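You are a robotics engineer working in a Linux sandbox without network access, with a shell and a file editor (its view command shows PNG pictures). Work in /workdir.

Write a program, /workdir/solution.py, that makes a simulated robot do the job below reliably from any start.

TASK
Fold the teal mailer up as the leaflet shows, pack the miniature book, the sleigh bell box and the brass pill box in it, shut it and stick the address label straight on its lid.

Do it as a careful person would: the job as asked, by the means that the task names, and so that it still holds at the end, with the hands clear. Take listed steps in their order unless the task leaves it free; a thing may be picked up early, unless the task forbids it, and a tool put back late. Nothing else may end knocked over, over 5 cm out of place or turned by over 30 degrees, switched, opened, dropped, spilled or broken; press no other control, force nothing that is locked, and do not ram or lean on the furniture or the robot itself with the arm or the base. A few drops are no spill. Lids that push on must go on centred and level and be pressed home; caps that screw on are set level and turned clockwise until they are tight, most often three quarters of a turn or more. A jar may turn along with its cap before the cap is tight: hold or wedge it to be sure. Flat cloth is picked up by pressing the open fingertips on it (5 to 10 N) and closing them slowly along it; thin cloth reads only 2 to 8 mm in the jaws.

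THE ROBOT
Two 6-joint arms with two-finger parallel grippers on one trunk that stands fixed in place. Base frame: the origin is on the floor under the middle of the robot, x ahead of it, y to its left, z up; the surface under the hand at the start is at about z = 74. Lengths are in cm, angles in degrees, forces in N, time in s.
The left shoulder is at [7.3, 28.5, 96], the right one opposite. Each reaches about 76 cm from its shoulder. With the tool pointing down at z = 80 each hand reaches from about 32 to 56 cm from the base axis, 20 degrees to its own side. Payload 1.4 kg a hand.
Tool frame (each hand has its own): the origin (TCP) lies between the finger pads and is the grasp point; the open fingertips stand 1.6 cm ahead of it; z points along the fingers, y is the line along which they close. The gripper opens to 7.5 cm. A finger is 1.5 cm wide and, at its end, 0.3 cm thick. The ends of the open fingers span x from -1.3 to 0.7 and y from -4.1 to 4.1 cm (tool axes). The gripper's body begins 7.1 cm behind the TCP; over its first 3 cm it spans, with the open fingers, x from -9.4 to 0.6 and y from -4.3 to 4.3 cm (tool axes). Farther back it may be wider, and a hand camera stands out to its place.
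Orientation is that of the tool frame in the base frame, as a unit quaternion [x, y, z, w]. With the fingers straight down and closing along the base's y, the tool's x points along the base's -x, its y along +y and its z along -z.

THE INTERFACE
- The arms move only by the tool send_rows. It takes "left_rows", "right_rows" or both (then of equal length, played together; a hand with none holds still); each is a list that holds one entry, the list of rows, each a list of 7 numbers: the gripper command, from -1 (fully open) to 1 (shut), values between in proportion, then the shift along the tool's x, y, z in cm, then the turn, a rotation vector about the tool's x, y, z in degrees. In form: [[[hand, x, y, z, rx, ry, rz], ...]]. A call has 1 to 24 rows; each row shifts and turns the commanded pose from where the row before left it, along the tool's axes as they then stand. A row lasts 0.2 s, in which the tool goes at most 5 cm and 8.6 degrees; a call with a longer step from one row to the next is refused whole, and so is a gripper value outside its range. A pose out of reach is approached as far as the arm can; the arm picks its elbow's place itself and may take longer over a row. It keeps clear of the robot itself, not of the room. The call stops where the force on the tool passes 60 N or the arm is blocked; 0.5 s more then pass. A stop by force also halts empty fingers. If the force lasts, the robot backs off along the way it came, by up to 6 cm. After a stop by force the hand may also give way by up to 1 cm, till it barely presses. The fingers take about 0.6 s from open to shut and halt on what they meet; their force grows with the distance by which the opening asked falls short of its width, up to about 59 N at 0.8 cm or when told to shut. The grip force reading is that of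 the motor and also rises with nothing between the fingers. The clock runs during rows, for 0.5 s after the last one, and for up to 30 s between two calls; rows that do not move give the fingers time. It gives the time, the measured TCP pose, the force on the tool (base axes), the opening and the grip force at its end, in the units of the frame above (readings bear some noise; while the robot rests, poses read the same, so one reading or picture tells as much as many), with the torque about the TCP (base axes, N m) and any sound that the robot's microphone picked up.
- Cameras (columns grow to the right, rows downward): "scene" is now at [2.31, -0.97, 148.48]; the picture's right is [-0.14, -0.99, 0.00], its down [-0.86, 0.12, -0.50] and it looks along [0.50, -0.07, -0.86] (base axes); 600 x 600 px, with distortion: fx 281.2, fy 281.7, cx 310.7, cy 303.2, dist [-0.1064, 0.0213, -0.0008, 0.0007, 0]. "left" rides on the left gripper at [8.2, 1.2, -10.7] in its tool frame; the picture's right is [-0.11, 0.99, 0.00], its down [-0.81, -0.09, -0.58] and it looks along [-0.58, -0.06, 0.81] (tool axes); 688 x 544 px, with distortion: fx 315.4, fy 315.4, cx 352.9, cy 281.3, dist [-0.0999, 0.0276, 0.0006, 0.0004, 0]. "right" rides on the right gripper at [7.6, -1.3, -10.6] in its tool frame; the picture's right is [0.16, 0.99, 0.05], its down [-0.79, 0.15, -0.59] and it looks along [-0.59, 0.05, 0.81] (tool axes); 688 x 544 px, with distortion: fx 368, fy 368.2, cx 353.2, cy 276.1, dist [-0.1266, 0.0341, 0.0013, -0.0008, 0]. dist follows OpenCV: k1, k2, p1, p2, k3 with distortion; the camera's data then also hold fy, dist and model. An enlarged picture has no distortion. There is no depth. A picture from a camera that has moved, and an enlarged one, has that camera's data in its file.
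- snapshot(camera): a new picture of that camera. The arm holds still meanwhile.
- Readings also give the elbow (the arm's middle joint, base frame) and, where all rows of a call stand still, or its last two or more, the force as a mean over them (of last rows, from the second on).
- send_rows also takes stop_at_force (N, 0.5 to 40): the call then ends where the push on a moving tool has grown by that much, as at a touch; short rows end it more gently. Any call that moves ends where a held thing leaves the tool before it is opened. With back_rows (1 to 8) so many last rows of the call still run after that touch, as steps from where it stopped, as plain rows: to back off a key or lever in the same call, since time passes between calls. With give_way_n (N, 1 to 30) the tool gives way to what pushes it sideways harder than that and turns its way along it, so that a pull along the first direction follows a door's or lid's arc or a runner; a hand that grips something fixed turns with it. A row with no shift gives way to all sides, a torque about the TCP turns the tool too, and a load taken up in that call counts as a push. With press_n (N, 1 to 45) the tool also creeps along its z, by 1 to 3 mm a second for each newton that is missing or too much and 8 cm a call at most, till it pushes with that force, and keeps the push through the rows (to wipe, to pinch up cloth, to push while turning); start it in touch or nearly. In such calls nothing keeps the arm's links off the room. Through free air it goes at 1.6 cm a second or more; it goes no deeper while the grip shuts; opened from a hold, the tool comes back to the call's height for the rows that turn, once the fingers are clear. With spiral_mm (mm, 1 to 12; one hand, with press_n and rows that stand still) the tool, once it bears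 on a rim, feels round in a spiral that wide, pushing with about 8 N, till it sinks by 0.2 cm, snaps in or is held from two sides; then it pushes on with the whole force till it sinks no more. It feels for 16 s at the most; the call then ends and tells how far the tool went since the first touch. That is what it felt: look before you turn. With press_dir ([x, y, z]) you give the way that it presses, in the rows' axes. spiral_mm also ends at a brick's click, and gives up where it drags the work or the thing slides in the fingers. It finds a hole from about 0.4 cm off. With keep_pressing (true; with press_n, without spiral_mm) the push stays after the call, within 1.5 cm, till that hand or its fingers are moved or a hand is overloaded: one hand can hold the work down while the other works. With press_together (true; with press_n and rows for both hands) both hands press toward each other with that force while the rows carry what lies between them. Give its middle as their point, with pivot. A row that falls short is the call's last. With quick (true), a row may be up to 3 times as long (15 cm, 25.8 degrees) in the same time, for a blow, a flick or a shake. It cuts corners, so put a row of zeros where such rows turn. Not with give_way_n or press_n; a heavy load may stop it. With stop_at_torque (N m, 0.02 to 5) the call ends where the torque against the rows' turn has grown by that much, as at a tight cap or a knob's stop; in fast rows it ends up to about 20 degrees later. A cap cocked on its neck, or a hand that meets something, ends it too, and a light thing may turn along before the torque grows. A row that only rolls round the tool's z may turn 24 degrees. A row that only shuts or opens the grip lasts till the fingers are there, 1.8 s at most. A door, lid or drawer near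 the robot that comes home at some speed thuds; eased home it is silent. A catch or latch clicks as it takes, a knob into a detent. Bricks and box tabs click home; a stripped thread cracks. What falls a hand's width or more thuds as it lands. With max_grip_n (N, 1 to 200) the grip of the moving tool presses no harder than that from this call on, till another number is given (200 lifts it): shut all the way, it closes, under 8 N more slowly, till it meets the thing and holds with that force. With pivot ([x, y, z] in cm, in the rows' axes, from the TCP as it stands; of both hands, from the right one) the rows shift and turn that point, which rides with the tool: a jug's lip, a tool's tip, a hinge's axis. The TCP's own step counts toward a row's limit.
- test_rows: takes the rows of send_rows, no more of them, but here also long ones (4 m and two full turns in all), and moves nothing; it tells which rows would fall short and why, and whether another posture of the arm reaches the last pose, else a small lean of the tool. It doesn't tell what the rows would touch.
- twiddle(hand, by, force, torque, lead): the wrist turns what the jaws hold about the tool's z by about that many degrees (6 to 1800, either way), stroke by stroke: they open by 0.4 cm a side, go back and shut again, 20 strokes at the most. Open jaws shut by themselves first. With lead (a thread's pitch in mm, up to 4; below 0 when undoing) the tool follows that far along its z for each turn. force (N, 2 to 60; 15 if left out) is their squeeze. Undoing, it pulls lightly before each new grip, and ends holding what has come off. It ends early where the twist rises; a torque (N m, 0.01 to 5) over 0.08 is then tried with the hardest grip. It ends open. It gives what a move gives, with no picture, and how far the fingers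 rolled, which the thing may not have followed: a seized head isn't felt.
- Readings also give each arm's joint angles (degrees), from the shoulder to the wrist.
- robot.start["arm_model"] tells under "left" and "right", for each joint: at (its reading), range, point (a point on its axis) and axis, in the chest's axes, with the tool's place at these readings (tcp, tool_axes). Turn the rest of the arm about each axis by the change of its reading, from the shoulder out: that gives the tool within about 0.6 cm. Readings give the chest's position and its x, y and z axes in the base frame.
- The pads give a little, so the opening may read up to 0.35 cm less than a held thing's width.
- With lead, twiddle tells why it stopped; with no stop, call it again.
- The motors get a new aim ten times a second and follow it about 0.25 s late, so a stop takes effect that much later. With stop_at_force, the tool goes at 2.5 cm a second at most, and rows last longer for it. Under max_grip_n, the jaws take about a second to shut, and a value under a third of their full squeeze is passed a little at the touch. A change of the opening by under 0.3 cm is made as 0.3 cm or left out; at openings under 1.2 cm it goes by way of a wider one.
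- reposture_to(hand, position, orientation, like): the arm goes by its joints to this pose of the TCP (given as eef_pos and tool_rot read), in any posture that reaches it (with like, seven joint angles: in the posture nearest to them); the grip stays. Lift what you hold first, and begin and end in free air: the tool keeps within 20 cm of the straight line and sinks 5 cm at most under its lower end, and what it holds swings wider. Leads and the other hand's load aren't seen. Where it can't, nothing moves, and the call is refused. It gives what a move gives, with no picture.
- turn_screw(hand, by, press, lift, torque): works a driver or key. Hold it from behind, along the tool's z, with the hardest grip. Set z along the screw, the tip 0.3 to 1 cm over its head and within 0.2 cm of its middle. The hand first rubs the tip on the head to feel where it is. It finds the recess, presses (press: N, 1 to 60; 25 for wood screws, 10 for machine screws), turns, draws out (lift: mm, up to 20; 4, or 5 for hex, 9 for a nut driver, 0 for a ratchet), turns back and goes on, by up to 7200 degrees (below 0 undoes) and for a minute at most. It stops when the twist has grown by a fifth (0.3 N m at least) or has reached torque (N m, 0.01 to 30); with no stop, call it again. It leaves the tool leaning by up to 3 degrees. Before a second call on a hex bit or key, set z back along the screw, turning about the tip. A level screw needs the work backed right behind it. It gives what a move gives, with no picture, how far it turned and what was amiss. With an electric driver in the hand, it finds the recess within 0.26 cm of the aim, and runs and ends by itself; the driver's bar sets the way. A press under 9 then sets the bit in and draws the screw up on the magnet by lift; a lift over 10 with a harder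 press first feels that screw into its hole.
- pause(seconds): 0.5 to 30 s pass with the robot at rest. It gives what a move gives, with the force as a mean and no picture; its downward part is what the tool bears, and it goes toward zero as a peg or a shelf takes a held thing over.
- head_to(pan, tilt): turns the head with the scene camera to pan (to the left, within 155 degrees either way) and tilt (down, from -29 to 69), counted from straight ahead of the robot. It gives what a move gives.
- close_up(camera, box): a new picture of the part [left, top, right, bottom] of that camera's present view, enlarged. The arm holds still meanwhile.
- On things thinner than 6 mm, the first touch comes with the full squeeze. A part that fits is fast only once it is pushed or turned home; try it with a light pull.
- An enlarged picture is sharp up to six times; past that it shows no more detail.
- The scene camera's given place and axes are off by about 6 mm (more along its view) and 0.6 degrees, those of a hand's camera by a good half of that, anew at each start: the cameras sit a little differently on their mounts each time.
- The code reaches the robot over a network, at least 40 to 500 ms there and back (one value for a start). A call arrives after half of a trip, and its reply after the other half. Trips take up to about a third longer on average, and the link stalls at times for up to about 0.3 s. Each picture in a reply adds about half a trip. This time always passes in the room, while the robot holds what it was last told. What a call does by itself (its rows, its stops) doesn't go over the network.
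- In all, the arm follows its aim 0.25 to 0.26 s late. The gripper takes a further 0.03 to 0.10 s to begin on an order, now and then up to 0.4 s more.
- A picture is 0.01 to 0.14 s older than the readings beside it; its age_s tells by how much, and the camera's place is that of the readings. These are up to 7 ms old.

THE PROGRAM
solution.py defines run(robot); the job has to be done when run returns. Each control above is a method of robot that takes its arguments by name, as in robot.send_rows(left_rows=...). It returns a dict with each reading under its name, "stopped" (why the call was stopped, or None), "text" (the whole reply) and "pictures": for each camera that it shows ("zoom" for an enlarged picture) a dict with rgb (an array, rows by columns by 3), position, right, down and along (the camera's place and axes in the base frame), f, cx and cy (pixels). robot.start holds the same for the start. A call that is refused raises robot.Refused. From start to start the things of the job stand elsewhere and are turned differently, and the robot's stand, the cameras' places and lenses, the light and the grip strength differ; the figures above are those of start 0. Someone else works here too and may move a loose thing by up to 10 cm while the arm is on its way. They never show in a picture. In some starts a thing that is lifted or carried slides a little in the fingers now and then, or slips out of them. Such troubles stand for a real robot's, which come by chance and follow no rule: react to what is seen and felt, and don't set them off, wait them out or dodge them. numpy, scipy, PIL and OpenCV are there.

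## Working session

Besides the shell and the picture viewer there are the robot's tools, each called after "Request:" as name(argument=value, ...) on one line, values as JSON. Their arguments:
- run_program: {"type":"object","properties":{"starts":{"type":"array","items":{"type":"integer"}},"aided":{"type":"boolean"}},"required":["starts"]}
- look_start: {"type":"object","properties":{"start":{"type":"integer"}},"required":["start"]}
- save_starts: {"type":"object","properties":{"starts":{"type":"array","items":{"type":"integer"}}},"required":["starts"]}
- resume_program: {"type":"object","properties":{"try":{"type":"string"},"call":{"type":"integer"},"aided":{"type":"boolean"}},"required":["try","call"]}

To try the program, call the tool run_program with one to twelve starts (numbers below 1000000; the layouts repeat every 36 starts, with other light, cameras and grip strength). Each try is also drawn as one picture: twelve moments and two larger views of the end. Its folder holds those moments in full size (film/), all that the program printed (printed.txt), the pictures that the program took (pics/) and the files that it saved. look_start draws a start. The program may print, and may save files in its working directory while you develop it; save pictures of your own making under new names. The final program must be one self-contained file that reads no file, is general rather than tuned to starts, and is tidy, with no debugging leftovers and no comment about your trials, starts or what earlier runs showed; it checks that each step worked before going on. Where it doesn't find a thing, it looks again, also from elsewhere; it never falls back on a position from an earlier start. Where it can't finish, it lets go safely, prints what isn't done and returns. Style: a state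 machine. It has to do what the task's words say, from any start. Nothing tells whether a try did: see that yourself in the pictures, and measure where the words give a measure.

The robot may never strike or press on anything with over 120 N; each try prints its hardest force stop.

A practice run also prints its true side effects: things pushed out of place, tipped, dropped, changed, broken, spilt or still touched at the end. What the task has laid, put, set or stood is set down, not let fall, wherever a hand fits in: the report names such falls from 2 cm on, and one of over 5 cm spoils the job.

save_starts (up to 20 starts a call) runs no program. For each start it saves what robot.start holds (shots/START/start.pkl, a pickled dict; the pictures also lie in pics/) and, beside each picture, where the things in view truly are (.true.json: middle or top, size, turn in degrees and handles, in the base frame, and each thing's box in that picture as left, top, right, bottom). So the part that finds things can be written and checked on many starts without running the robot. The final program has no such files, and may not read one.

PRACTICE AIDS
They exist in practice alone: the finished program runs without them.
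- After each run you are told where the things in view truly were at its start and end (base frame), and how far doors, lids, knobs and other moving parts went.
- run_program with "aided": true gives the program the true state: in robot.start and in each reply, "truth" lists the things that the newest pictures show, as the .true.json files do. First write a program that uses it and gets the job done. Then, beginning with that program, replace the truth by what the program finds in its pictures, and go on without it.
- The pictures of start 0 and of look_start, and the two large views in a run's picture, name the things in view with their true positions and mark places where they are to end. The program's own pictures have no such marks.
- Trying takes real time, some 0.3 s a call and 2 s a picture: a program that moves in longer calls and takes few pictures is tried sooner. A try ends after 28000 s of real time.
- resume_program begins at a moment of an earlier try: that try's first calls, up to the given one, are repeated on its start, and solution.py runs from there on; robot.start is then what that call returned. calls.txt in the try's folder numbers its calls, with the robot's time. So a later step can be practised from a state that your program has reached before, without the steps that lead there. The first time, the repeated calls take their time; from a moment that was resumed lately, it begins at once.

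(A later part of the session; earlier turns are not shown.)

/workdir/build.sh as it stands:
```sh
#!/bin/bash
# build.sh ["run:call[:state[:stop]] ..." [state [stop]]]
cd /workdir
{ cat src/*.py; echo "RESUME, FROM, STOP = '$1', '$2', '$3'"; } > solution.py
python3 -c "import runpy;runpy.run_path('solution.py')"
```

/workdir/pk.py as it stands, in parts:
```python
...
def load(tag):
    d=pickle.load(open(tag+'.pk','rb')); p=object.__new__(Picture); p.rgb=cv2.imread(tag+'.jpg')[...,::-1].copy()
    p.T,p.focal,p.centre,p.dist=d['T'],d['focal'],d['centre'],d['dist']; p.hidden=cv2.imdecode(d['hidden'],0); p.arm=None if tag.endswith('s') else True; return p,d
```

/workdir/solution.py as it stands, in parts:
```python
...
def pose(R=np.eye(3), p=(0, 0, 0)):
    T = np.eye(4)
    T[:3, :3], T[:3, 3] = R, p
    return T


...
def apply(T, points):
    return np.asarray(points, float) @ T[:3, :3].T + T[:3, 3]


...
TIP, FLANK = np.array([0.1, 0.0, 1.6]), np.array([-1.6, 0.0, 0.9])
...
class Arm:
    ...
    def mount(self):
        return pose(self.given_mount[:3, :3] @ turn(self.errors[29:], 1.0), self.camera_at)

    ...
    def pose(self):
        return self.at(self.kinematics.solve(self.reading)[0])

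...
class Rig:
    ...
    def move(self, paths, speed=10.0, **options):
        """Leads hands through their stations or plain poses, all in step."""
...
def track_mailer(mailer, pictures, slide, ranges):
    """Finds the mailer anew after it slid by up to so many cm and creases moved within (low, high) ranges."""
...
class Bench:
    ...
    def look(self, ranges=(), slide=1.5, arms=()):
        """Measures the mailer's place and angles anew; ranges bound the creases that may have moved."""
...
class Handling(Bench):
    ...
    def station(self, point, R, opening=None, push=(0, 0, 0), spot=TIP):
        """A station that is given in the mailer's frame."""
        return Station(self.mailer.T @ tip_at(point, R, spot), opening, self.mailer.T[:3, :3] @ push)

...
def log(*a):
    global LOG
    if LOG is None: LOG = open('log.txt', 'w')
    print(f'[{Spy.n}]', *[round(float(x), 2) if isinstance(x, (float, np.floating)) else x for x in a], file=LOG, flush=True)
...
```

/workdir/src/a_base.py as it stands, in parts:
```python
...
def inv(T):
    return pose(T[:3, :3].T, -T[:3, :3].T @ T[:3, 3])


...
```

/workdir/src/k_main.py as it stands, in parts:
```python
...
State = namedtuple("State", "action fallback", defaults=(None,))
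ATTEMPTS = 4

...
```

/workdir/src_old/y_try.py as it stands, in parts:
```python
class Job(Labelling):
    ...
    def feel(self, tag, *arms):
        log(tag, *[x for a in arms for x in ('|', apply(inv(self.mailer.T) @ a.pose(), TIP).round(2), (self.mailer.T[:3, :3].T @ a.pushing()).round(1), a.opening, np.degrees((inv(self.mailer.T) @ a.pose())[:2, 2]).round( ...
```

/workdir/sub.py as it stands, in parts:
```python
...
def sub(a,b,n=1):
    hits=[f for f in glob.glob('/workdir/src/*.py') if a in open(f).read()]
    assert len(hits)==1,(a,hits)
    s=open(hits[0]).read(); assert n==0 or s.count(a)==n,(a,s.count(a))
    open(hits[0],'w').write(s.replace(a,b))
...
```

View /workdir/pics/m.png

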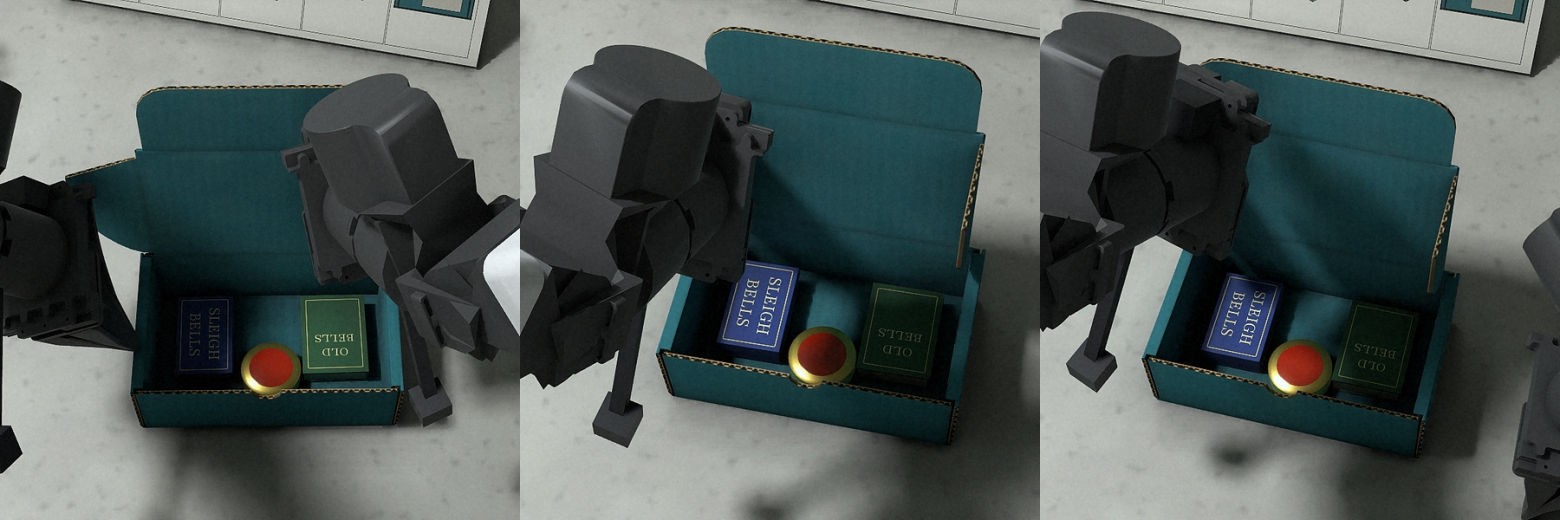

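```bash
cd /workdir && cat > /tmp/t.py <<'E'
import pickle,numpy as np,sys
np.set_printoptions(precision=2,suppress=True)
for n in (545,555,565,575,585,591):
    d=pickle.load(open(f'runs/098_start6/p{n}_s.pk','rb'))
    M=d['M'][0]
    print(n,[(s,(np.linalg.inv(M)@T@[.1,0,1.6,1])[:3]) for s,(T,o) in d['hands'].items()])
E
python3 /tmp/t.py; grep -n TEXT runs/098_start6/log.txt | cut -c1-250; cat runs/098_start6/printed.txt | cut -c1-300; cat src/g_fold.py
```

```text
545 [(-1, array([-11.74,  -3.06,  15.87])), (1, array([ 50.  , -12.16,  28.76]))]
555 [(-1, array([-9.99, -2.75,  5.93])), (1, array([ 4.53,  4.68, 12.9 ]))]
565 [(-1, array([-44.69, -11.51,  28.56])), (1, array([11.58, -3.2 , 16.22]))]
575 [(-1, array([-5.23,  5.39, 13.01])), (1, array([ 15.93, -10.02,  -0.15]))]
585 [(-1, array([-41.03, -22.75,  28.78])), (1, array([11.7 , -3.16, 16.23]))]
591 [(-1, array([-4.97,  5.25, 13.22])), (1, array([17.4 , -9.04, -0.19]))]
Not done: fold the left wing


class Folding(Handling):
    """The steps that turn the blank into an open box."""

    def pry_wing(self, thrust):
        """Bends the lid's right wing up by the friction of a fingertip on its edge, easing the thrust as it rises."""
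        arm, crease, R = self.rig.right, Crease(("wing", 1), {}, 19.6), turn(Y, 8) @ hand((0, -28), 78)
        spot, angle = fingertip(R, X, 5.5), max(self.mailer.angles["wing", 1], 0)

        def edge(out, up, inward=0.0, down=0.0):
            return self.station(crease.at(0, WING + out, up - CARD), R, 5.5, -inward * X - down * Z, spot)

        def lifted(a, out=0.0, inward=0.0, up=0.0):
            return self.station(hinge + (WING + out) * crease.out(a), R, 5.5, up * crease.out(a + 90) - inward * crease.out(a), spot)

        def fingertip_now():
            return apply(inv(self.mailer.T) @ arm.pose(), spot)

        self.swing({arm: edge(1.0, 4.0)})
        self.work(arm, [edge(0.9, 0.45), edge(0.8, 0, 0, 1)], 3)
        self.work(arm, [edge(-0.2, 0, 2.5, down) for down in (1, 1, 1, 2)], 1.5)
        self.work(arm, [edge(-0.2, 0, thrust - 1, down) for down in (3.5, 3.5, 2, 1)], 3)
        self.feel('pushed', arm)
        hinge, up = fingertip_now() - WING * crease.out(angle), 0.5
        for _ in range(18):
            self.work(arm, [lifted(angle + 4, 0, np.interp(angle, (14, 26), (thrust, 5.5)), up)] * 2, 3)
            chord = fingertip_now() - hinge
            self.feel(f'up {up:.1f} {angle:.0f}', arm)
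            if abs(np.linalg.norm(chord) - WING) > 0.8:
                break
            before, angle = angle, math.degrees(math.atan2(chord[2], chord[0]))
            up += 0.6 * (angle - before < 6)
            if angle > 44:
                break
        self.peek(f'pry {angle:.0f}', arm)
        self.work(arm, [edge(-0.8, 3.0, 1.5), edge(0.7, 3.6), edge(1.0, 6.0)], 4)

    def lift_wing(self):
        """Leaves the lid's right wing raised far enough for the fingers to take hold of it."""
        wing = ("wing", 1)
        self.look({"front": (0, 100), "back": (0, 100), wing: (-10, 110)})
        if self.mailer.angles["back"] < 10 and self.mailer.angles[wing] < 15:
            self.pin(self.rig.left, (-5, 17), hand((-25, -28), 75))
            for thrust in (9.5, 11.0, 12.0, 12.0):
                self.pry_wing(thrust if self.mailer.angles[wing] < 4 else 5.5)
                self.look({wing: (0, 110)}, arms=[self.rig.right])
                if self.mailer.angles[wing] >= 15:
                    break
            self.withdraw(-1)
        return self.mailer.angles["back"] >= 10 or self.mailer.angles[wing] >= 15

    def on_wing(self, back, depth=2.3, opening=0.0, push=0.0, tip=0.0):
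        """The right hand's station on the lid's wing, with the blank tipped up about its front crease."""
        wing, skew = (np.interp(back + tip, (0, 30, 60, 90, 115, 140), row)
                      for row in ((29, 27, 20, 10, -2, -16), (-15, -12, -2, 10, 17, 22)))
        places = folded({"back": back, "lid": 3 * push, ("wing", 1): wing + tip / 10})
        R = places["wing", 1][:3, :3] @ pointing(turn(Z, skew) @ X, Y)
        point = apply(places["wing", 1], (14.05 - depth, 18.6, CARD / 2))
        R = max((turn(Z, -swerve) @ R for swerve in range(0, 25, 3)),
                key=lambda R: min(self.rig.right.joints_for(self.station(point, R).pose)[1], 8))
        tipped = about(-HALF_WIDE * Y, X, tip)
        return self.station(apply(tipped, point), tipped[:3, :3] @ R, opening, push * (tipped @ places["lid"])[:3, 2])

    def pinch_wing(self, back):
        arm, wing = self.rig.right, ("wing", 1)
        slope = max(np.interp(back, (0, 60), (30, 12)), self.mailer.angles[wing] - 12)
        R = turn(X, back) @ turn(Y, -slope) @ pointing(turn(Z, np.interp(back, (20, 90), (-15, 10))) @ X, Y)
        edge = Crease(wing, self.mailer.angles, 18.1).at(self.mailer.angles[wing], WING, -0.55 - 0.8 * (back > 10))

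        def near(depth, opening):
            return self.station(edge + depth * R[:, 2], R, opening, spot=fingertip(R, turn(X, back) @ -Z, opening))

        self.swing({arm: near(-3, 3.0)})
        self.work(arm, [near(-1, 3.0), near(2.2, 3.0)], 3)
        self.rig.move({arm: [near(2.2, 1.2), *[self.on_wing(back)] * 6]}, 2, max_grip_n=18)
        self.peek('pinched', arm)
        if arm.opening < 0.1:
            raise Trouble("the fingers miss the lid's wing")

    def release_wing(self, back):
        self.rig.move({self.rig.right: [self.on_wing(back, opening=2.5)] * 4 + [self.on_wing(back, -3, 2.5)]}, 6, max_grip_n=200)

    def crease_front(self):
        """Pins the front wall and tips the rest of the blank up by the wing, which leaves the wall a little raised."""
        arm = self.rig.right
        if self.mailer.angles["front"] < 14:
            self.pin(self.rig.left, (-3, -7.8), hand((-25, -10), 65), force=22)
            self.pinch_wing(0)
            top = 42 + 4 * self.attempt
            self.work(arm, [self.on_wing(7 * share, push=1.3 * share, tip=tip)
                            for share, tip in ((0.5, 6), (1, 14), (1, 24), (1, 33), (1, top))], 5)
            self.peek('tipped', arm)
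            self.rig.wait(3)
            self.work(arm, [self.on_wing(3, tip=30), self.on_wing(0, tip=20)], 5)
            self.withdraw(-1)
            self.rig.move({arm: [self.on_wing(0, tip=tip) for tip in (10, 0)]}, 5)
            self.release_wing(0)
            self.withdraw(1)
            self.look({"front": (0, 60), ("wing", 1): (15, 40)}, 3)
        return self.mailer.angles["front"] >= 12

    def raise_front(self):
        arm, start = self.rig.right, self.mailer.angles["front"]
        crease, R = Crease("front", {}, 2.5), hand((20, -16), 180)

        def on(a, gap=0.0, push=0.0):
            shaft, overlap = max(a, 74), np.interp(a, (70, 130), (2.1, 1.1))
            point = crease.at(a, 6.24) - overlap * crease.out(shaft) - 0.35 * crease.out(shaft + 90) - gap * Y
            return self.station(np.r_[point[:2], max(point[2], 0.3)], R, 0.0, push * crease.out(max(a + 90, 140)))

        if start <= 68:
            self.pin(self.rig.left, (1, 4.5), hand((-40, -3), 75), force=24)
            self.swing({arm: raised(on(start, 1.5), 4)})
            self.work(arm, [on(start, 1.2), on(start)], 4)
            self.work(arm, [on(a, push=5.5 + 0.5 * self.attempt) for a in np.linspace(start + 3, 141, 11)], 3)
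            self.peek('over', arm)
            self.rig.wait(15)
            self.work(arm, [on(a) for a in range(140, 59, -20)] + [backed(on(60), 5)], 6)
            self.withdraw(1, -1)
            self.look({"front": (0, 110)})
        return self.mailer.angles["front"] > 68

    def raise_back(self):
        arm, back = self.rig.right, max(self.mailer.angles["back"], 0)
        self.pin(self.rig.left, (-4, -1), hand((-25, -22), 85))
        self.pinch_wing(back)
        self.work(arm, [self.on_wing(max(angle, back), push=2.6) for angle in (8, 20, 30, 45, 60, 78)], 5)
        self.peek(78, arm)
        self.work(arm, [self.on_wing(60, push=1), self.on_wing(max(42, back))], 5)
        self.mailer.angles.update({"back": max(42, back), ("wing", 1): 19})
        self.withdraw(-1)
        self.pin(self.rig.left, (-21.8, -0.6), hand((-17, 0), 0), OPEN, 30)
        self.work(arm, [self.on_wing(max(angle, back), push=2.3) for angle in (55, 70, 85, 100, 115, 128, 139)], 5)
        self.peek(139, arm)
        self.rig.wait(12)
        self.work(arm, [self.on_wing(angle) for angle in (130, 115, 100, 85)], 6)
        self.release_wing(85)
        self.mailer.angles["back"] = 78
        self.withdraw(1, -1)
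        self.look({"front": (50, 110), "back": (0, 110), ("wing", 1): (-20, 40)}, 3)
        return self.mailer.angles["back"] > 64

    def push_ear(self, ear, over):
        """Swings an ear to an angle, holds it there and lets it spring back."""
        (kind, s), arm, start = ear, self.arms[ear[1]], self.mailer.angles[ear]
        front = kind == "front ear"
        crease = Crease(ear, self.mailer.angles, -7.0 if front else 7.0)
        leans = ((40, -12, 98), (55, -8, 120)) if front else ((35, 5, 93), (50, -33, 53))

        def on(angle, gap=0.0, force=0.0, radius=4.3):
            R = sided(s, *(np.interp(angle, (0, 160), pair) for pair in zip(*leans)))
            return self.station(crease.at(angle, radius, -0.6 - gap), R, 0.0, force * crease.out(angle + 90))

        self.swing({arm: raised(on(start, 1.0, radius=8), 3)})
        self.work(arm, [on(start, 1.0), on(start)], 6)
        self.work(arm, [on(angle, force=1.5) for angle in np.linspace(start + 12, over, 8)], 4)
        self.rig.wait(5)
        self.work(arm, [on(angle) for angle in np.linspace(over - 15, 70, 4)] + [backed(on(70), 7)], 7)

    def fold_ears(self, s):
        ears = {("front ear", s): 152, ("back ear", s): 162}
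        self.pin(self.arms[-s], (-2.5 * s, -1), sided(-s, 0, -25), 5.0)
        for ear, over in ears.items():
            if self.mailer.angles[ear] < 80:
                self.push_ear(ear, over)
                self.mailer.angles[ear] = 92
        self.withdraw(s, -s)
        self.look({"front": (50, 100), "back": (50, 100), **dict.fromkeys(ears, (0, 130))})
        return all(self.mailer.angles[ear] >= 80 for ear in ears)

    def behind_flap(self, s, angle, radius=10.3, force=0.0):
        """The shut fingertips' station on a circle about a side flap's lowest crease."""
        crease, R = Crease(("outer", s), {}, -0.3), sided(s, np.interp(angle, (20, 110), (38, 20)), -22)
        return self.station(crease.at(angle, radius), R, 0.0, force * crease.out(angle + 90))

    def look_at_side(self, s):
        self.look({("outer", s): (0, 92), ("top", s): (0, 100), ("inner", s): (0, 110)})

    def raise_flap(self, s):
        """Tips the box up by its front wall, gets the other hand's fingertips under a side flap and bends that up."""
        arm, holder, on = self.arms[s], self.arms[-s], partial(self.behind_flap, s)
        self.look_at_side(s)
        if self.mailer.angles["outer", s] < 25:
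            self.grip_front(-s)
            self.swing({arm: on(20, 16.5)})
            self.rig.move({holder: [self.on_front(-s, tip=4.5)] * 3, arm: [on(15, 15.5), on(3, 14.2), on(4, 12.0)]}, 4)
            self.peek('under', arm)
            self.rig.move({holder: [self.on_front(-s, tip=4.5), self.on_front(-s, down=6.0)],
                           arm: [on(12, 11.0, 0.5), on(25, force=1.5)]}, 3)
            self.work(arm, [on(angle, force=1.5) for angle in (35, 50, 65, 80, 92)], 4)
            self.peek('bent', arm)
            self.work(arm, [on(70), on(45), on(25, 15)], 8)
            self.release_front(-s)
            self.withdraw(s)
            self.look_at_side(s)
        return self.mailer.angles["outer", s] >= 25

    def press_ears(self, s):
        """Stands the front and back walls upright by pressing the fingers' flanks down on the two ears of one side."""
        arm, walls = self.arms[s], ("front", "back")

        def spots(angles, along):
            places = folded({**self.mailer.angles, **dict(zip(walls, angles))})
            x, y = np.array([12.42, 11.76]) + along * np.array([2.48, -1.36])
            return [apply(places[wall + " ear", s], (s * x, way * y, CARD / 2)) for wall, way in zip(walls, (-1, 1))]

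        def on(angles, force=0.0, lift=0.0):
            near, far = spots(angles, along)
            R = turn(np.cross(Y, unit(far - near)), math.degrees(1)) @ sided(s, 45, 0, 0)
            return self.station((near + far) / 2 + (lift - 0.025 * force) * Z, R, np.linalg.norm(far - near) - 0.25, -force * Z, FLANK)

        start, goal, force = np.array([self.mailer.angles[wall] for wall in walls]), np.full(2, 88.0), 16.0
        along = next((t for t in np.arange(0.3, 1, 0.02) if np.linalg.norm(np.subtract(*spots(start, t))) < 7.6), 1.0)
        self.swing({arm: on(start, lift=7)})
        self.rig.move({arm: [on(start, lift=1.0)]})
        self.rig.move({arm: [on(start + share * (goal - start), share * force) for share in np.linspace(0, 1, 9)]}, 2)
        for _ in range(4):
            self.peek(f'pressed {force:.0f}', arm)
            self.look(dict.fromkeys(walls, (60, 100)), arms=self.arms.values())
            lack = 88 - np.array([self.mailer.angles[wall] for wall in walls])
            if not 2.5 < np.abs(lack).max() < 13:
                break
            goal, force = np.minimum(goal + 0.7 * lack, 95), min(force + 1.2 * lack.mean(), 27)
            self.rig.move({arm: [on(goal, force)] * 5}, 2)
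        if np.abs(lack).max() > 7:
            raise Trouble("the front and back walls do not stand upright")

    def roll_side(self, s):
        """Stands a side wall up and rolls its inner half over the ears, while the other hand holds the mailer."""
        arm, self.rig.clicks = self.arms[s], 0

        def rolling(angle, lean, gap=9.0):
            top, radius = min(angle - 12, 90), np.interp(angle, (62, 85, 102, 135, 150), (3.6, 2.4, 2.0, 3.0, 4.2))
            force = 13 / (radius + 0.3)
            roll = Crease(("inner", s), {("outer", s): 89, ("top", s): top}, -0.3)
            point, R = roll.at(angle - top, radius, -0.15), sided(s, lean, -25)
            opening = min(OPEN, (HALF_LONG + CARD / 2 + gap - s * point[0]) / math.cos(math.radians(lean)))
            return self.station(point, R, opening, force * roll.out(angle - top + 90) * [angle < 90, 1, 1], fingertip(R, -s * X, opening))

        def gathering(angle, force=0.0):
            crease, R = Crease(("outer", s), {}, -0.3), sided(s, np.interp(angle, (40, 89), (45, 18)), -25)
            return self.station(crease.at(angle, 5.0, -0.2), R, OPEN, force * crease.out(angle + 90), fingertip(R, s * X, OPEN))

        def pinching(opening, lean, down=0.0):
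            R = sided(s, -lean, -25)
            return self.station((10.1 * s, -0.3, 1.1), R, opening, 0.1 * lean * s * X - down * Z, fingertip(R, s * X, max(opening, 1.1)))

        start = self.mailer.angles["outer", s]
        if self.mailer.angles["top", s] + self.mailer.angles["inner", s] > 70:
            self.swing({arm: raised(gathering(start - 25), 7)})
            self.work(arm, [gathering(start - 25), gathering(start - 5)], 6)
            self.work(arm, [gathering(angle, 2.5) for angle in np.linspace(start + 5, 89, 4)], 3)
        else:
            self.swing({arm: self.behind_flap(s, start - 15, 13)})
            self.work(arm, [self.behind_flap(s, angle, force=force) for angle, force in np.linspace((start - 10, 0), (108, 1.2), 6)], 4)
            self.work(arm, [rolling(62, 20)], 1.5)
            self.work(arm, [rolling(75, 24), rolling(85, 27), rolling(85, 27, 0)], 3)
        self.peek('rolling', arm)
        self.work(arm, [rolling(102, 24, 0), rolling(118, 15, 0), rolling(135, 6, 0.1)], 2)
        self.peek('135', arm)
        self.work(arm, [rolling(150, 1, 0.2), *[pinching(3.6, 2, 2.5)] * 3], 2)
        self.peek('low', arm)
        for force in (22, 36, 60):
            self.rig.move({arm: [pinching(0.0, lean, 1) for lean in np.repeat([2, -5, 2], [6, 2, 4])]}, 1, max_grip_n=force)
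            self.peek('squeezed', arm)
            if arm.opening < 1.15:
                break
        else:
            raise Trouble("a side wall does not roll over")
        self.mailer.angles.update({"front": 89, "back": 90, ("outer", s): 90, ("top", s): 90, ("inner", s): 90,
                                   ("front ear", s): 90, ("back ear", s): 90})
        for force in (10, 4, 1):
            self.rig.move({arm: [pinching(0.0, 3, 2)] * 6}, 2, max_grip_n=force)
        self.rig.move({arm: [pinching(1.3, 3, 2)] * 3}, 2)
        self.peek(f'opened', arm)
        self.rig.move({arm: [pinching(1.7, 3, 2)] * 2 + [pinching(2.2, 3), self.on_wall(s, 5.0, 2.0), backed(self.on_wall(s, OPEN, 8), 4)]}, 5, max_grip_n=200)
        self.peek('released', arm)
        self.withdraw(s, -s)

    def first_side(self):
        self.look({(ear, s): (70, 120) for ear in ("front ear", "back ear") for s in (-1, 1)})
        self.look({"front": (50, 100), "back": (50, 100)})
        self.press_ears(-1)
        self.roll_side(1)
        return self.seat(1)

    def second_side(self):
        self.pin(self.rig.right, (5.5, -0.5), sided(1, 10, -23))
        self.roll_side(-1)
        return self.seat(-1)

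    def seat(self, s):
        """Presses a rolled wall down so that its tabs go through the floor; tells whether they hold."""
        def top(along, z, force=0):
            return self.station((s * 9.25, along, z), sided(s, -3, -20, 180), 0.0, -force * Z)

        self.look()
        self.swing({self.arms[s]: top(-0.3, 12)})
        self.rig.move({self.arms[s]: [top(-0.3, 7.4)]})
        self.rig.move({self.arms[s]: [top(-0.3, 6.5, 10)] * 3 + [top(-0.3, 6.1, 22)] * 5}, 2)
        self.rig.move({self.arms[s]: [top(-0.3, 6.7), top(-0.3, 11)]})
        self.withdraw(s)
        self.look_at_side(s)
        log('clicks', self.rig.clicks)
        angles = self.mailer.angles
        if self.rig.clicks < 2 and (angles["outer", s] < 82 or angles["top", s] + angles["inner", s] < 170):
            return False
        angles.update({("outer", s): 90, ("top", s): 93, ("inner", s): 86})
        return True

    def on_wall(self, s, opening, height=3.0):
        """A hand's station astride the finished wall of its side."""
        return self.station((s * EAR_X, -0.3, height), sided(s, 0, -25), opening)

    def on_front(self, s, opening=0.0, height=3.4, tip=0.0, down=0.0):
        """A hand's station astride the front wall, with the box tipped toward that hand's side."""
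        angle, tipped = min(self.mailer.angles["front"], 90), about(20 * s * X, s * Y, tip)
        R = tipped[:3, :3] @ turn(X, 90 - angle) @ sided(s, 20, 0, 180)
        return self.station(apply(tipped, Crease("front", {}, -1.8 * s).at(angle, height)), R, opening, -down * Z)

    def grip_front(self, s):
        arm = self.arms[s]
        self.swing({arm: self.on_front(s, 4.5, 11)})
        self.rig.move({arm: [self.on_front(s, 4.5)]}, 6)
        self.rig.move({arm: [self.on_front(s)] * 8}, max_grip_n=22)
        if not 0.1 < arm.opening < 0.8:
            raise Trouble("the fingers miss the front wall")

    def release_front(self, s):
        self.rig.move({self.arms[s]: [self.on_front(s), *[self.on_front(s, 4.0)] * 5, self.on_front(s, 4.0, 11)]}, max_grip_n=200)
        self.withdraw(s)

    def slide_box(self, span, room):
        """Takes the box by its front wall and slides it, facing the robot, to where it has room."""
        goal = self.work_place(40.5, span, room)
        if not self.lies_at(goal, 1.2):
            self.grip_front(1)
            self.mailer.T = goal
            self.rig.move({self.rig.right: [self.on_front(1)] * 4}, 5)
            self.release_front(1)
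            self.look()
        return self.lies_at(goal, 2)
```

```bash
cd /workdir && sed -n 1,235p src/e_vision.py
```

```text
NAMES = list(PANELS)
OUTLINES = [np.array([(x, y, CARD / 2) for x, y in panel[3]]) for panel in PANELS.values()]
PATTERN_SCALE, PATTERN_CORNER = 20, np.array([-24.0, -13.0])


def pattern_map():
    """The flat blank as a raster that holds each spot's panel number."""
    raster = np.full((44 * PATTERN_SCALE, 48 * PATTERN_SCALE), -1, np.int16)
    for k, outline in [*enumerate(panel[3] for panel in PANELS.values()), *((-1, slot) for slot in SLOTS)]:
        cv2.fillPoly(raster, [np.round((outline - PATTERN_CORNER) * PATTERN_SCALE).astype(np.int32)], k)
    return raster


PATTERN = pattern_map()


def panel_at(points):
    cells = np.round((np.clip(points[..., :2], -99, 99) - PATTERN_CORNER) * PATTERN_SCALE).astype(int)
    return PATTERN[np.clip(cells[..., 1], 0, len(PATTERN) - 1), np.clip(cells[..., 0], 0, PATTERN.shape[1] - 1)]


def edge_samples():
    """Points along every panel's rim: place, outward direction, panel, and the panel beyond it or -1."""
    rows = []
    for k, outline, sense in ([(k, panel[3], 1) for k, panel in enumerate(PANELS.values())]
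                              + [(0, slot, -1) for slot in SLOTS]):
        outline = np.array(outline, float)
        sense *= np.sign(cv2.contourArea(outline.astype(np.float32), True))
        for a, b in zip(outline, np.roll(outline, -1, 0)):
            count = max(1, int(np.linalg.norm(b - a) / 0.45))
            outward = sense * unit([b[1] - a[1], a[0] - b[0]])
            rows += [[*(a + (b - a) * (i + 0.5) / count), CARD / 2, *outward, 0, k] for i in range(count)]
    rows = np.array(rows)
    return rows[:, :3], rows[:, 3:6], rows[:, 6].astype(int), panel_at(rows[:, :3] + 0.12 * rows[:, 3:6])


RIM, RIM_OUT, RIM_PANEL, RIM_BEYOND = edge_samples()


def carried_by(name):
    """Which panels turn along with this one."""
    def hangs_on(other):
        return other is not None and (other == name or hangs_on(PANELS[other][0]))
    return np.array([hangs_on(other) for other in NAMES])


def teal_of(picture):
    """How teal each pixel is: in grey levels, and as a share of its brightness."""
    if not hasattr(picture, "teal"):
        image = cv2.GaussianBlur(picture.rgb.astype(np.float32), (0, 0), 0.7)
        red, green, blue = image.transpose(2, 0, 1)
        level = (green + blue) / 2 - red
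        share = (level - np.maximum(np.abs(green - blue) - 0.6 * level, 0)) / ((green + blue) / 2 + 8)
        picture.teal = np.dstack([level, share, red])
    return picture.teal


class Mailer:
    """Where the mailer lies and how far each crease is folded."""

    def __init__(self, T):
        self.T, self.angles = T, {name: 0.0 for name in NAMES[1:]}

    def places(self, angles=None):
        return np.array([self.T @ place for place in folded({**self.angles, **(angles or {})}).values()])

    def place(self, name, angles=None):
        return self.T @ folded({**self.angles, **(angles or {})})[name]


def first_hit(places, eye, points):
    """The share of the way from the eye to each point at which a panel is met first."""
    nearest = np.full(len(points), np.inf)
    for k, place in enumerate(places):
        back = inv(place)
        start, ends = apply(back, eye), apply(back, points)
        for face in (0.0, CARD):
            share = (face - start[2]) / (ends[:, 2] - start[2] + 1e-9)
            hit = (panel_at(start + share[:, None] * (ends - start)) == k) & (share > 0)
            nearest = np.where(hit, np.minimum(nearest, share), nearest)
    return nearest


def visible_rim(picture, places, using=None):
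    """The rim points at which teal should end in a picture: places, panels, pixels and normals.

    Teal ends at the mailer's outline, and on both sides of the brown stripe of a cut edge.
    """
    def dot(a, b):
        return (a * b).sum(1, keepdims=True)

    def units(vectors):
        return vectors / (np.sqrt(dot(vectors, vectors)) + 1e-9)

    chosen = np.arange(len(RIM)) if using is None else np.flatnonzero(using[RIM_PANEL])
    eye, panel, cut = picture.T[:3, 3], RIM_PANEL[chosen], RIM_BEYOND[chosen, None] < 0
    R = places[panel, :3, :3]
    middles = np.einsum("nij,nj->ni", R, RIM[chosen]) + places[panel, :3, 3]
    outward, normal = np.einsum("nij,nj->ni", R, RIM_OUT[chosen]), R[:, :, 2]
    distance, view, tangent = np.linalg.norm(eye - middles, axis=1), units(eye - middles), np.cross(normal, outward)
    across, facing = units(np.cross(tangent, view)), dot(view, normal)
    striped = cut[:, 0] & (dot(view, outward)[:, 0] * CARD * picture.focal[0] / distance > 2.0)
    away, through = across * np.sign(dot(across, outward)), across * np.sign(dot(across, normal))
    kinds = [(~striped & (np.abs(facing[:, 0]) > 0.12), np.where(cut, np.sign(facing) * normal, away), away),
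             (striped, -normal, through), (striped, normal, -through)]
    rows = np.concatenate([np.flatnonzero(mask) for mask, _, _ in kinds])
    points = middles[rows] + CARD / 2 * np.vstack([offset[mask] for mask, offset, _ in kinds])
    across = np.vstack([way[mask] for mask, _, way in kinds])
    pixels = picture.project(points)
    normals = picture.project(points + 0.02 * across) - pixels
    along = units(picture.project(points + 0.02 * tangent[rows]) - pixels)
    normals = units(normals - along * dot(normals, along))
    beside = first_hit(places, eye, points + np.where(striped[rows, None], -0.2, 0.2) * across)
    keep = ((first_hit(places, eye, points) > 1 - 0.6 / distance[rows]) & (np.isfinite(beside) == striped[rows])
            & picture.shows(pixels, 4) & (-view[rows] @ picture.T[:3, 2] > 0.3))
    return points[keep], panel[rows][keep], pixels[keep], normals[keep]


def edge_profiles(picture, pixels, normals, reach):
    """Along each normal: the steps in pixels, how fast the teal drops, and how clearly it ends there."""
    steps = np.arange(-int(reach) - 4, int(reach) + 4.1, 0.5)
    spots = pixels[:, None] + steps[None, :, None] * normals[:, None]
    level, share, _ = sample(teal_of(picture), spots).transpose(2, 0, 1)
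    inside = picture.shows(spots, 1)
    drop = level[:, 3:-7] - level[:, 7:-3]
    ends = ((share[:, :-10] > 0.2) & (level[:, 8:-2] < 0.62 * level[:, :-10]) & inside[:, :-10] & inside[:, 10:]
            & (drop >= np.roll(drop, 1, 1)) & (drop >= np.roll(drop, -1, 1)))
    return steps[5:-5], drop, ends * drop / (np.abs(level[:, :-10]) + 10)


def find_edges(picture, pixels, normals, reach):
    """How far along each normal the teal ends, within a reach in pixels, and whether it does."""
    steps, drop, merit = edge_profiles(picture, pixels, normals, reach.max())
    merit = merit * (np.abs(steps) <= reach[:, None]) * np.exp(-0.5 * (steps / reach[:, None]) ** 2)
    rows, best = np.arange(len(pixels)), np.clip(merit.argmax(1), 1, len(steps) - 2)
    before, peak, after = (drop[rows, best + k] for k in (-1, 0, 1))
    nudge = 0.25 * (before - after) / np.minimum(before - 2 * peak + after, -1e-3)
    return steps[best] + np.clip(nudge, -0.5, 0.5), merit[rows, best] > 0.12


def edge_slopes(picture, points, pixels, normals):
    """By how many pixels each rim point moves along its normal for a cm along each axis."""
    return np.stack([((picture.project(points + 0.01 * e) - pixels) * normals).sum(1) * 100 for e in np.eye(3)], 1)


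def search_place(mailer, picture, slide, using):
    """Slides and turns the mailer on the table to where most rim points of some panels meet an edge."""
    points, _, pixels, normals = visible_rim(picture, mailer.places(), using)
    if len(points) < 20:
        return
    scale = picture.focal[0] / np.linalg.norm(mailer.T[:3, 3] - picture.T[:3, 3])
    steps, _, merit = edge_profiles(picture, pixels, normals, 2 * slide * scale)
    near = np.minimum(cv2.GaussianBlur(np.float32(merit > 0.12), (0, 1), 0.5 * scale) * 1.25 * scale, 1)
    slope = edge_slopes(picture, points, pixels, normals)
    J = np.c_[slope[:, :2], np.radians(np.cross(points - mailer.T[:3, 3], slope)[:, 2])]
    shifts = np.linspace(-slide, slide, 2 * math.ceil(slide / 0.3) + 1)
    moves = block(shifts, shifts, 4 * shifts)
    cells = np.clip(np.round((moves @ J.T - steps[0]) * 2), 0, len(steps) - 1).astype(int)
    votes = near[np.arange(len(points)), cells].sum(1) - 3 * ((moves / [1, 1, 4] / slide) ** 2).sum(1)
    x, y, yaw = moves[votes.argmax()]
    mailer.T = twist([x, y, 0, 0, 0, yaw], mailer.T[:3, 3]) @ mailer.T


def in_pixels(picture, points, length):
    return np.clip(length * picture.focal[0] / np.linalg.norm(points - picture.T[:3, 3], axis=1), 2.5, 70)


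def fit_mailer(mailer, pictures, slide, creases, cameras, reaches, using=None):
    """Fits the model's rim to the pictures, changing the mailer and the pictures' camera poses.

    slide, creases and cameras give how far the mailer's place (cm), its angles (degrees, by name) and each
    camera (cm, degrees) may be off; reaches are the search widths of the rounds, in cm. Returns for each
    panel how many rim points were expected and how many matched, and the covariance of the unknowns.
    """
    spread = np.r_[slide, slide, 5 * slide, list(creases.values()), np.repeat(np.ravel(cameras), 3)] + 1e-4
    total, first_camera = np.zeros(len(spread)), 3 + len(creases)
    for reach in reaches:
        places, blocks, misses, scales, panels = mailer.places(), [], [], [], []
        expected = np.zeros(len(NAMES))
        for k, picture in enumerate(pictures):
            points, panel, pixels, normals = visible_rim(picture, places, using)
            expected += np.bincount(panel, minlength=len(NAMES))
            if not len(points):
                continue
            width = in_pixels(picture, points, reach)
            miss, found = find_edges(picture, pixels, normals, width)
            slope = edge_slopes(picture, points, pixels, normals)

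            def turning(centre):
                return np.radians(np.cross(points - centre, slope))

            J = np.zeros((len(points), len(spread)))
            J[:, :2], J[:, 2] = slope[:, :2], turning(mailer.T[:3, 3])[:, 2]
            for j, name in enumerate(creases):
                _, crease, outward, _ = PANELS[name]
                place = places[NAMES.index(name)]
                axis = place[:3, :3] @ [outward[1], -outward[0], 0]
                J[:, 3 + j] = turning(apply(place, [*crease, CARD / 2])) @ axis * carried_by(name)[panel]
            J[:, first_camera + 6 * k:][:, :6] = -np.c_[slope, turning(picture.T[:3, 3])]
            blocks.append(J[found])
            misses.append(miss[found])
            scales.append(width[found] / 4)
            panels.append(panel[found])
        if not blocks:
            return expected, 0 * expected, np.diag(spread ** 2)
        J, miss, scale, panel = (np.concatenate(part) for part in (blocks, misses, scales, panels))
        step = np.zeros(len(spread))
        for widen in (3.0, 2.0, 1.4, 1.0, 1.0, 1.0):
            weight = 0.3 / ((widen * scale) ** 2 + (miss - J @ step) ** 2)
            H = J.T @ (weight[:, None] * J) + np.diag(spread ** -2.0)
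            step = np.linalg.solve(H, J.T @ (weight * miss) - total / spread ** 2)
        total += step
        mailer.T = twist([*step[:2], 0, 0, 0, step[2]], mailer.T[:3, 3]) @ mailer.T
        for name, change in zip(creases, step[3:]):
            mailer.angles[name] += change
        for picture, change in zip(pictures, step[first_camera:].reshape(-1, 6)):
            picture.T = twist(change, picture.T[:3, 3]) @ picture.T
    matched = np.bincount(panel[np.abs(miss - J @ step) < 1.6 * scale], minlength=len(NAMES))
    return expected, matched, np.linalg.inv(H)


def agreement(places, pictures, using, reach):
    """How many rim points of some panels meet an edge in the pictures, less a share of those that do not."""
    total = 0.0
    for picture in pictures:
        points, _, pixels, normals = visible_rim(picture, places, using)
        if len(points):
            width = in_pixels(picture, points, reach)
            miss, found = find_edges(picture, pixels, normals, width)
            total += (found * (1 - 0.5 * (miss / width) ** 2) - 0.35).sum()
    return total
```

```bash
cd /workdir && sed -n 235,290p src/e_vision.py; cat sub.py; cat lx
```

```text
def track_mailer(mailer, pictures, slide, ranges):
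    """Finds the mailer anew after it slid by up to so many cm and creases moved within (low, high) ranges."""
    cameras = [(0.15, 0.4) if picture.arm else (0.02, 0.02) for picture in pictures]

    def steady(unknown):
        return ~np.any([carried_by(name) for name in unknown] + [np.zeros(len(NAMES), bool)], axis=0)

    for reach in (slide, slide / 3):
        search_place(mailer, pictures[0], reach, steady(ranges))
    fit_mailer(mailer, pictures, min(slide, 0.5), {}, cameras, (0.5, 0.3), steady(ranges))
    unknown = sorted(ranges, key=NAMES.index)
    for k, name in enumerate(unknown):
        using, (low, high) = carried_by(name) & steady(unknown[k + 1:]), ranges[name]
        mailer.angles[name] = max(np.arange(low, high + 1, 2.0 if using.sum() > 3 else 4.0),
                                  key=lambda angle: agreement(mailer.places({name: angle}), pictures, using, 0.35))
    loose = {name: 6.0 if name in ranges else 1.5 for name in NAMES[1:]}
    return fit_mailer(mailer, pictures, min(slide, 0.3), loose, cameras, (0.5, 0.3, 0.2, 0.2))[:2]


TIP_CORNER = np.array([0.62, 3.88, 1.6])


def sight_fingertips(arm, pictures):
    """The camera's place on the hand, from the open fingertips' dark outlines against the table."""
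    lens, rays = pictures[0], []
    grey = np.percentile([picture.rgb[..., 1] for picture in pictures], 70, axis=0).astype(np.float32)
    for side in (-1, 1):
        corner = TIP_CORNER * [1, side, 1]
        tip, root = lens.pixels(apply(inv(arm.mount()), [corner, corner + [0.1, 0.1 * side, -1.6]]))
        along, steps = unit(root - tip), np.arange(-36, 36, 0.25)
        spots = tip + steps[:, None, None] * along + steps[None, :, None] * [along[1], -along[0]]
        patch = sample(grey, spots)
        dark = patch < (np.median(patch[:40]) + np.percentile(patch[-20:], 10)) / 2
        _, parts = cv2.connectedComponents(dark.astype(np.uint8))
        finger = parts == np.bincount(parts[-1][dark[-1]], minlength=1).argmax()
        row = finger.any(1).argmax()
        if not 0 < row < len(steps) - 30:
            raise Trouble(f"the {arm.name} fingertips do not show in their camera")
        ray = lens.rays(spots[row, int(np.flatnonzero(finger[row + 6]).mean())])[0]
        rays.append(unit(arm.mount()[:3, :3] @ lens.T[:3, :3].T @ ray))
    depths = np.linalg.lstsq(np.c_[-rays[0], rays[1]], 2 * TIP_CORNER * Y, rcond=None)[0]
    return TIP_CORNER * [1, 0, 1] - depths @ rays / 2


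def plan_view(picture, image, frame, half, step):
    """An image resampled on a square of a frame's plane, rows along its x: places, values and which are seen."""
    marks = np.arange(-round(half / step), round(half / step) + 1) * step
    grid = apply(frame, np.dstack([*np.meshgrid(marks, marks, indexing="ij"), np.zeros((len(marks),) * 2)]))
    pixels = picture.project(grid)
    return grid, sample(image, pixels), picture.shows(pixels)


def match_sketch(picture, image, solids, frame, half, step, yaws):
    """The pose near a frame at which shaded convex solids best match an image of a picture, and how well."""
    def detail(view):
import glob
def sub(a,b,n=1):
    hits=[f for f in glob.glob('/workdir/src/*.py') if a in open(f).read()]
    assert len(hits)==1,(a,hits)
    s=open(hits[0]).read(); assert n==0 or s.count(a)==n,(a,s.count(a))
    open(hits[0],'w').write(s.replace(a,b))
def cut(f,a,b,new):
    s=open('/workdir/src/'+f).read(); i=s.index(a); j=s.index(b,i) if b else len(s); open('/workdir/src/'+f,'w').write(s[:i]+new+s[j:])
#!/bin/bash
# lx run_start [from [to [width]]] : compact log by call numbers
cd /workdir; awk -v a=${2:-0} -v b=${3:-9999} '{n=substr($1,2)+0} n>=a && n<=b' runs/$1/log.txt | grep -v ' miss \[' | grep -vE 'LOOK \[[^]]*\] [-0-9.]+  [0-9]|anchor' | sed -E 's/\| true.*@/@/; s/ +/ /g; s/\[ /[/g' | cut -c1-${4:-150}
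```

```bash
cd /workdir && cat > /tmp/e.py <<'E'
from sub import sub,cut
sub("""            expected, matched = track_mailer(self.mailer, pictures, slide, dict(ranges))
""","""            expected, matched = track_mailer(self.mailer, pictures, slide, dict(ranges))
            log('tipshift', *[self.mailer.T[:3, :3].T @ (apply(p.T @ inv(p.arm.mount()), TIP) - apply(p.arm.pose(), TIP)) for p in pictures[1:]]) if arms else 0
""")
sub("""        self.rig.move({arm: [self.station(point + 1.5 * Z, R)]})
        self.rig.move({arm: [self.station(point, R), self.station(point - 0.025 * force * Z, R, push=-force * Z)]}, 4)
""","""        self.rig.move({arm: [self.station(point + 1.5 * Z, R)]})
        self.feel('hover', arm); self.look(slide=1.0, arms=[arm])
        self.rig.move({arm: [self.station(point, R)]}, 4)
        self.feel('touching', arm); self.look(slide=1.0, arms=[arm])
        for f in (3, 10, 18, force):
            self.rig.move({arm: [self.station(point - 0.025 * f * Z, R, push=-f * Z)]}, 4)
            self.feel(f'pin {f}', arm); self.look(slide=1.0, arms=[arm])
""")
E
PYTHONPATH=. python3 /tmp/e.py; ./build.sh "098_start6:562" "" "tuck"; sed -i 's/^ATTEMPTS = 4/ATTEMPTS = 1/' solution.py
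```

```text
(no output)
```

Request:
resume_program(try="098_start6", call=562, aided=true)

```text
start 6: the program ran to its end; ended at 1069 s after 7 calls; force stops 0; side effects: sleigh bell box was let fall 3 cm into its place; picture: runs/099_start6/film.png
truly, at the start (base frame, cm): teal mailer middle [43.9, 19.7, 73.3], turned 171.0 degrees; miniature book middle [31.1, -23.9, 74.6], turned 177.0 degrees; teal mailer inside top [43.8, 19.3, 73.4], turned 171.0 degrees; sleigh bell box middle [46.6, -26.5, 74.8], turned 81.0 degrees; brass pill box middle [38.7, -23.4, 74.7], turned -108.0 degrees; address label middle [37.2, 44.4, 80.6], turned -67.0 degrees; teal mailer right back ear middle [30.5, 12.8, 73.3], turned to 0.0 degrees (shut 90.0, open 0.0); teal mailer right outer wall middle [31.1, 21.8, 73.3], turned to -0.0 degrees (shut 90.0, open 0.0); teal mailer right wall top middle [27.6, 22.4, 73.3], turned to -0.0 degrees (shut 90.0, open 0.0); teal mailer right inner wall middle [24.3, 22.9, 73.3], turned to 0.0 degrees (shut 90.0, open 0.0); teal mailer right lid wing middle [30.1, 3.7, 73.3], turned to 0.0 degrees (shut 90.0, open 0.0); teal mailer back wall middle [42.4, 10.7, 73.3], turned to -0.0 degrees (shut 90.0, open 0.0); teal mailer right front ear middle [33.4, 30.4, 73.3], turned to -0.0 degrees (shut 90.0, open 0.0); order tray middle [38.2, -26.2, 73.8], turned -101.0 degrees; teal mailer lid middle [41.0, 2.0, 73.3], turned to -0.0 degrees (shut 90.0, open 0.0); teal mailer front wall middle [45.4, 28.6, 73.3], turned to 0.0 degrees (shut 90.0, open 0.0)
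truly, at the end (base frame, cm): teal mailer middle [40.1, 3.1, 73.3], turned -90.0 degrees; miniature book middle [31.1, -23.9, 74.6], turned 177.0 degrees; teal mailer inside top [40.5, 3.1, 73.4], turned -90.0 degrees; sleigh bell box middle [46.6, -26.5, 74.8], turned 82.0 degrees; brass pill box middle [38.2, 2.4, 74.3], turned -101.0 degrees; address label middle [37.2, 44.4, 80.6], turned -67.0 degrees; label feeder middle [40.6, 45.9, 76.9], turned -67.0 degrees; order tray middle [38.2, -26.2, 73.8], turned -101.0 degrees; mailing carton right flap middle [61.1, 49.6, 82.5], turned to 5.0 degrees (shut -90.0, open 60.0); mailing carton back flap middle [62.7, 39.1, 82.9], turned to 4.0 degrees (shut -90.0, open 60.0); teal mailer left lid wing middle [46.2, 14.1, 85.4], turned to 0.2 degrees (shut 90.0, open 0.0); teal mailer left wall top middle [40.1, 12.6, 79.6], turned to 92.0 degrees (shut 90.0, open 0.0)
truly, parts that move: teal mailer right back ear turns from 90 (shut) to 0 (open) degrees: 0 at the start, 0 to 0 on the way, 0 at the end; teal mailer right outer wall turns from 90 (shut) to 0 (open) degrees: -0 at the start, -0 to 89.6 on the way, 89.6 at the end; teal mailer right wall top turns from 90 (shut) to 0 (open) degrees: -0 at the start, -0 to 92.4 on the way, 92.4 at the end; teal mailer right inner wall turns from 90 (shut) to 0 (open) degrees: 0 at the start, 0 to 87 on the way, 87 at the end; teal mailer right lid wing turns from 90 (shut) to 0 (open) degrees: 0 at the start, 0 to 5.5 on the way, 5.5 at the end; teal mailer back wall turns from 90 (shut) to 0 (open) degrees: -0 at the start, -0 to 89.4 on the way, 89.4 at the end; teal mailer right front ear turns from 90 (shut) to 0 (open) degrees: -0 at the start, -0 to -0 on the way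, -0 at the end; teal mailer lid turns from 90 (shut) to 0 (open) degrees: -0 at the start, -0.4 to -0 on the way, -0.3 at the end
Trouble trying to fold the left wing: a move was cut short (out of reach)
Not done: fold the left wing
```

```bash
cd /workdir && ./ly 099_start6
```

```text
[562] STATE fold the left wing 
[563] LOOK [40.3 2.9] -90.4 lid=-1 Wl=1 345/465 lid:3/20 @40.1,3.1,-90
[564] TEXT ["right hand out of reach, approached as far as the arm can: row 5 (row 5: the arm can't take that pose from this postu
[564] TROUBLE ['fold_wing:1749', 'pin_wall:1730', 'pin:1123', 'swing:950', 'follow:467'] a move was cut short (out of reach)
[569] END cpu 0.75
```

```bash
cd /workdir && ./build.sh "097_start6:460" "left wing" "tuck"; sed -i 's/^ATTEMPTS = 4/ATTEMPTS = 1/' solution.py; cat src/h_pack.py
```

```text
IN_VIEW = np.array([2.0, 0.0, 8.0])
PADS = TIP - 0.8 * Z


class Packing(Folding):
    """Packs the things in a row: the pill box in the middle, the others on either side of it."""

    pill_radius = 2.3

    def spot(self, thing):
        """Where the head sees a thing's top, in the box or on the table."""
        top = pose(p=(0, 0, thing.high + 0.5))
        for pan, tilt, middle in ((0, 62, -30), (-15, 55, -35), (0, 62, 10)):
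            found = (find_thing(self.overview(), thing, self.mailer.T @ top, 10, 0.15)
                     or find_thing(self.rig.picture(), thing, pose(p=(44, middle, self.table)) @ top, 34, 0.25))
            if found:
                log('at', thing.name, apply(inv(self.mailer.T), found[0][:3, 3])[:2])
                return found[0]
            self.turn_head(pan, tilt)
        raise Trouble(f"the {thing.name} is not to be seen")

    def inspect(self, thing, top):
        """A thing's pose and width as the right hand's camera sees it from above."""
        arm = self.rig.right
        obstacles, sight = self.obstacles(arm), unit(IN_VIEW - arm.camera_at)
        for _ in range(3):
            views = [arm.within_reach(top @ tip_at(0, turn(Z, heading) @ hand((20, 0)), IN_VIEW), IN_VIEW, 10, 60)
                     for heading in (0, 180, 30, 210, -30, 150, 60, 240, -60, 120, 90, -90)]
            view = max(views, key=lambda T: min(arm.room(T, obstacles), 3) - round(10 * T[2, :3] @ sight, 1))
            self.swing({arm: Station(view, OPEN)})
            self.rig.wait()
            found = find_thing(self.rig.picture(arm), thing, top, 15, 0.08)
            if not found:
                break
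            log(thing.name, found[0][:2, 3], rotvec(found[0])[2], found[1], true_of(thing.name))
            if apart(top, found[0])[0] < 3:
                return found
            top = found[0]
        raise Trouble(f"the {thing.name} does not show in the hand's camera")

    def pick(self, thing, top):
        """Grips a thing across its width and lifts it; gives the lean of the hand that holds it."""
        arm, row = self.rig.right, None
        if thing is PILL_BOX:
            row = self.mailer.T[:3, 1] if self.boxed(top) else (self.spot(BOOK) - self.spot(BELL_BOX))[:3, 3]
        top, width = self.inspect(thing, top)
        if thing is PILL_BOX:
            top, width = pose(pointing(Z, row) @ DOWN, top[:3, 3]), 5.0
        obstacles = self.obstacles(arm)

        def grasp(heading, lean, tilt, lift=0.0):
            R = top[:3, :3] @ turn(Z, heading) @ turn(X, tilt) @ hand((-lean, 0))
            return tip_at((*top[:2, 3], self.table + 1.4 + lift), R, PADS)

        def merit(option):
            room = min(2.5, *(arm.room(grasp(*option, lift), obstacles) for lift in (0, 4)))
            return room + 0.01 * option[1] - 0.08 * abs(option[2]) - 0.001 * apart(arm.aim, grasp(*option))[1]

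        option = max(product((0, 180), (28, 20, 10, 0, -10), (0, -5, 5, -10, 10)), key=merit)
        at = partial(grasp, *option)
        self.swing({arm: Station(at(4), min(width + 1.6, OPEN))})
        self.rig.move({arm: [at(1), Station(at(-0.2), None, -1.5 * Z)]}, 3)
        lift = (arm.pose() - at(0))[2, 3]
        self.peek(f'down {option} {merit(option):.1f} {lift:.2f}', arm)
        if lift < 1.2:
            self.rig.move({arm: [at(lift), *[Station(at(lift + 0.1), 0.0)] * 7]}, max_grip_n=10)
        self.rig.move({arm: [at(4)]}, 4)
        if not 3.3 < arm.opening < width + 1:
            raise Trouble(f"the {thing.name} is not in the fingers")
        return option[1]

    def stow(self, thing, side, lean):
        """Carries the held thing into the box and sets it on the floor, in the middle or to one side."""
        arm, width = self.rig.right, self.rig.right.opening + 0.1
        depth, back = (0.9, 35) if side else (-1.6, 26)
        droop = 0.55 * thing.long * abs(math.sin(math.radians(back - lean)))
        if not side:
            self.pill_radius = width / 2

        def at(out, lift, tilt=14, opening=None, force=0.0, nearer=0.0):
            point = (side * (self.pill_radius + width / 2 + out), depth - nearer, CARD + 0.9 + 0.04 * tilt * abs(side) + lift)
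            return self.station(point, turn(Y, -side * tilt) @ sided(1, 0, -back), opening, -force * Z, PADS)

        if not self.boxed(arm.aim):
            beside = self.station((17, -1, 5.5 + droop), sided(1, 0, -back), spot=PADS)
            self.swing({arm: beside}, 10)
            self.rig.move({arm: [raised(beside, 4)]})
        self.rig.move({arm: [at(0.6, HIGH + 1.5 + droop, nearer=1.0)]})
        self.peek('over', arm)
        if arm.opening < 3:
            raise Trouble(f"the {thing.name} slipped from the fingers")
        self.rig.move({arm: [at(0.6, 4 + droop), at(0.6, 1 + droop), at(0.6, 0, force=2), at(0, 0, 8, force=1.5)]}, 3)
        self.peek('set', arm)
        self.rig.move({arm: [at(0, 0, 8, width + 0.6)] * 4 + [at(0, 2.5, 8), at(-0.5, HIGH + 1.5, 8, nearer=0.5),
                             at(-0.5, HIGH + 4, 8, nearer=depth + 3)]}, 4, max_grip_n=200)

    def boxed(self, T, across=9.0, depth=6.0):
        return (np.abs(apply(inv(self.mailer.T), T[:3, 3])[:2]) < (across, depth)).all()

    def pack(self, thing, side):
        limits = (7, 4.5) if self.attempt > 2 else (5.9, 2) if side else (1.2, 3.4)
        self.look()
        top = self.spot(thing)
        if not self.boxed(top, *limits):
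            self.stow(thing, side, self.pick(thing, top))
            self.withdraw(1)
            self.look()
            top = self.spot(thing)
        return self.boxed(top, *limits)
```

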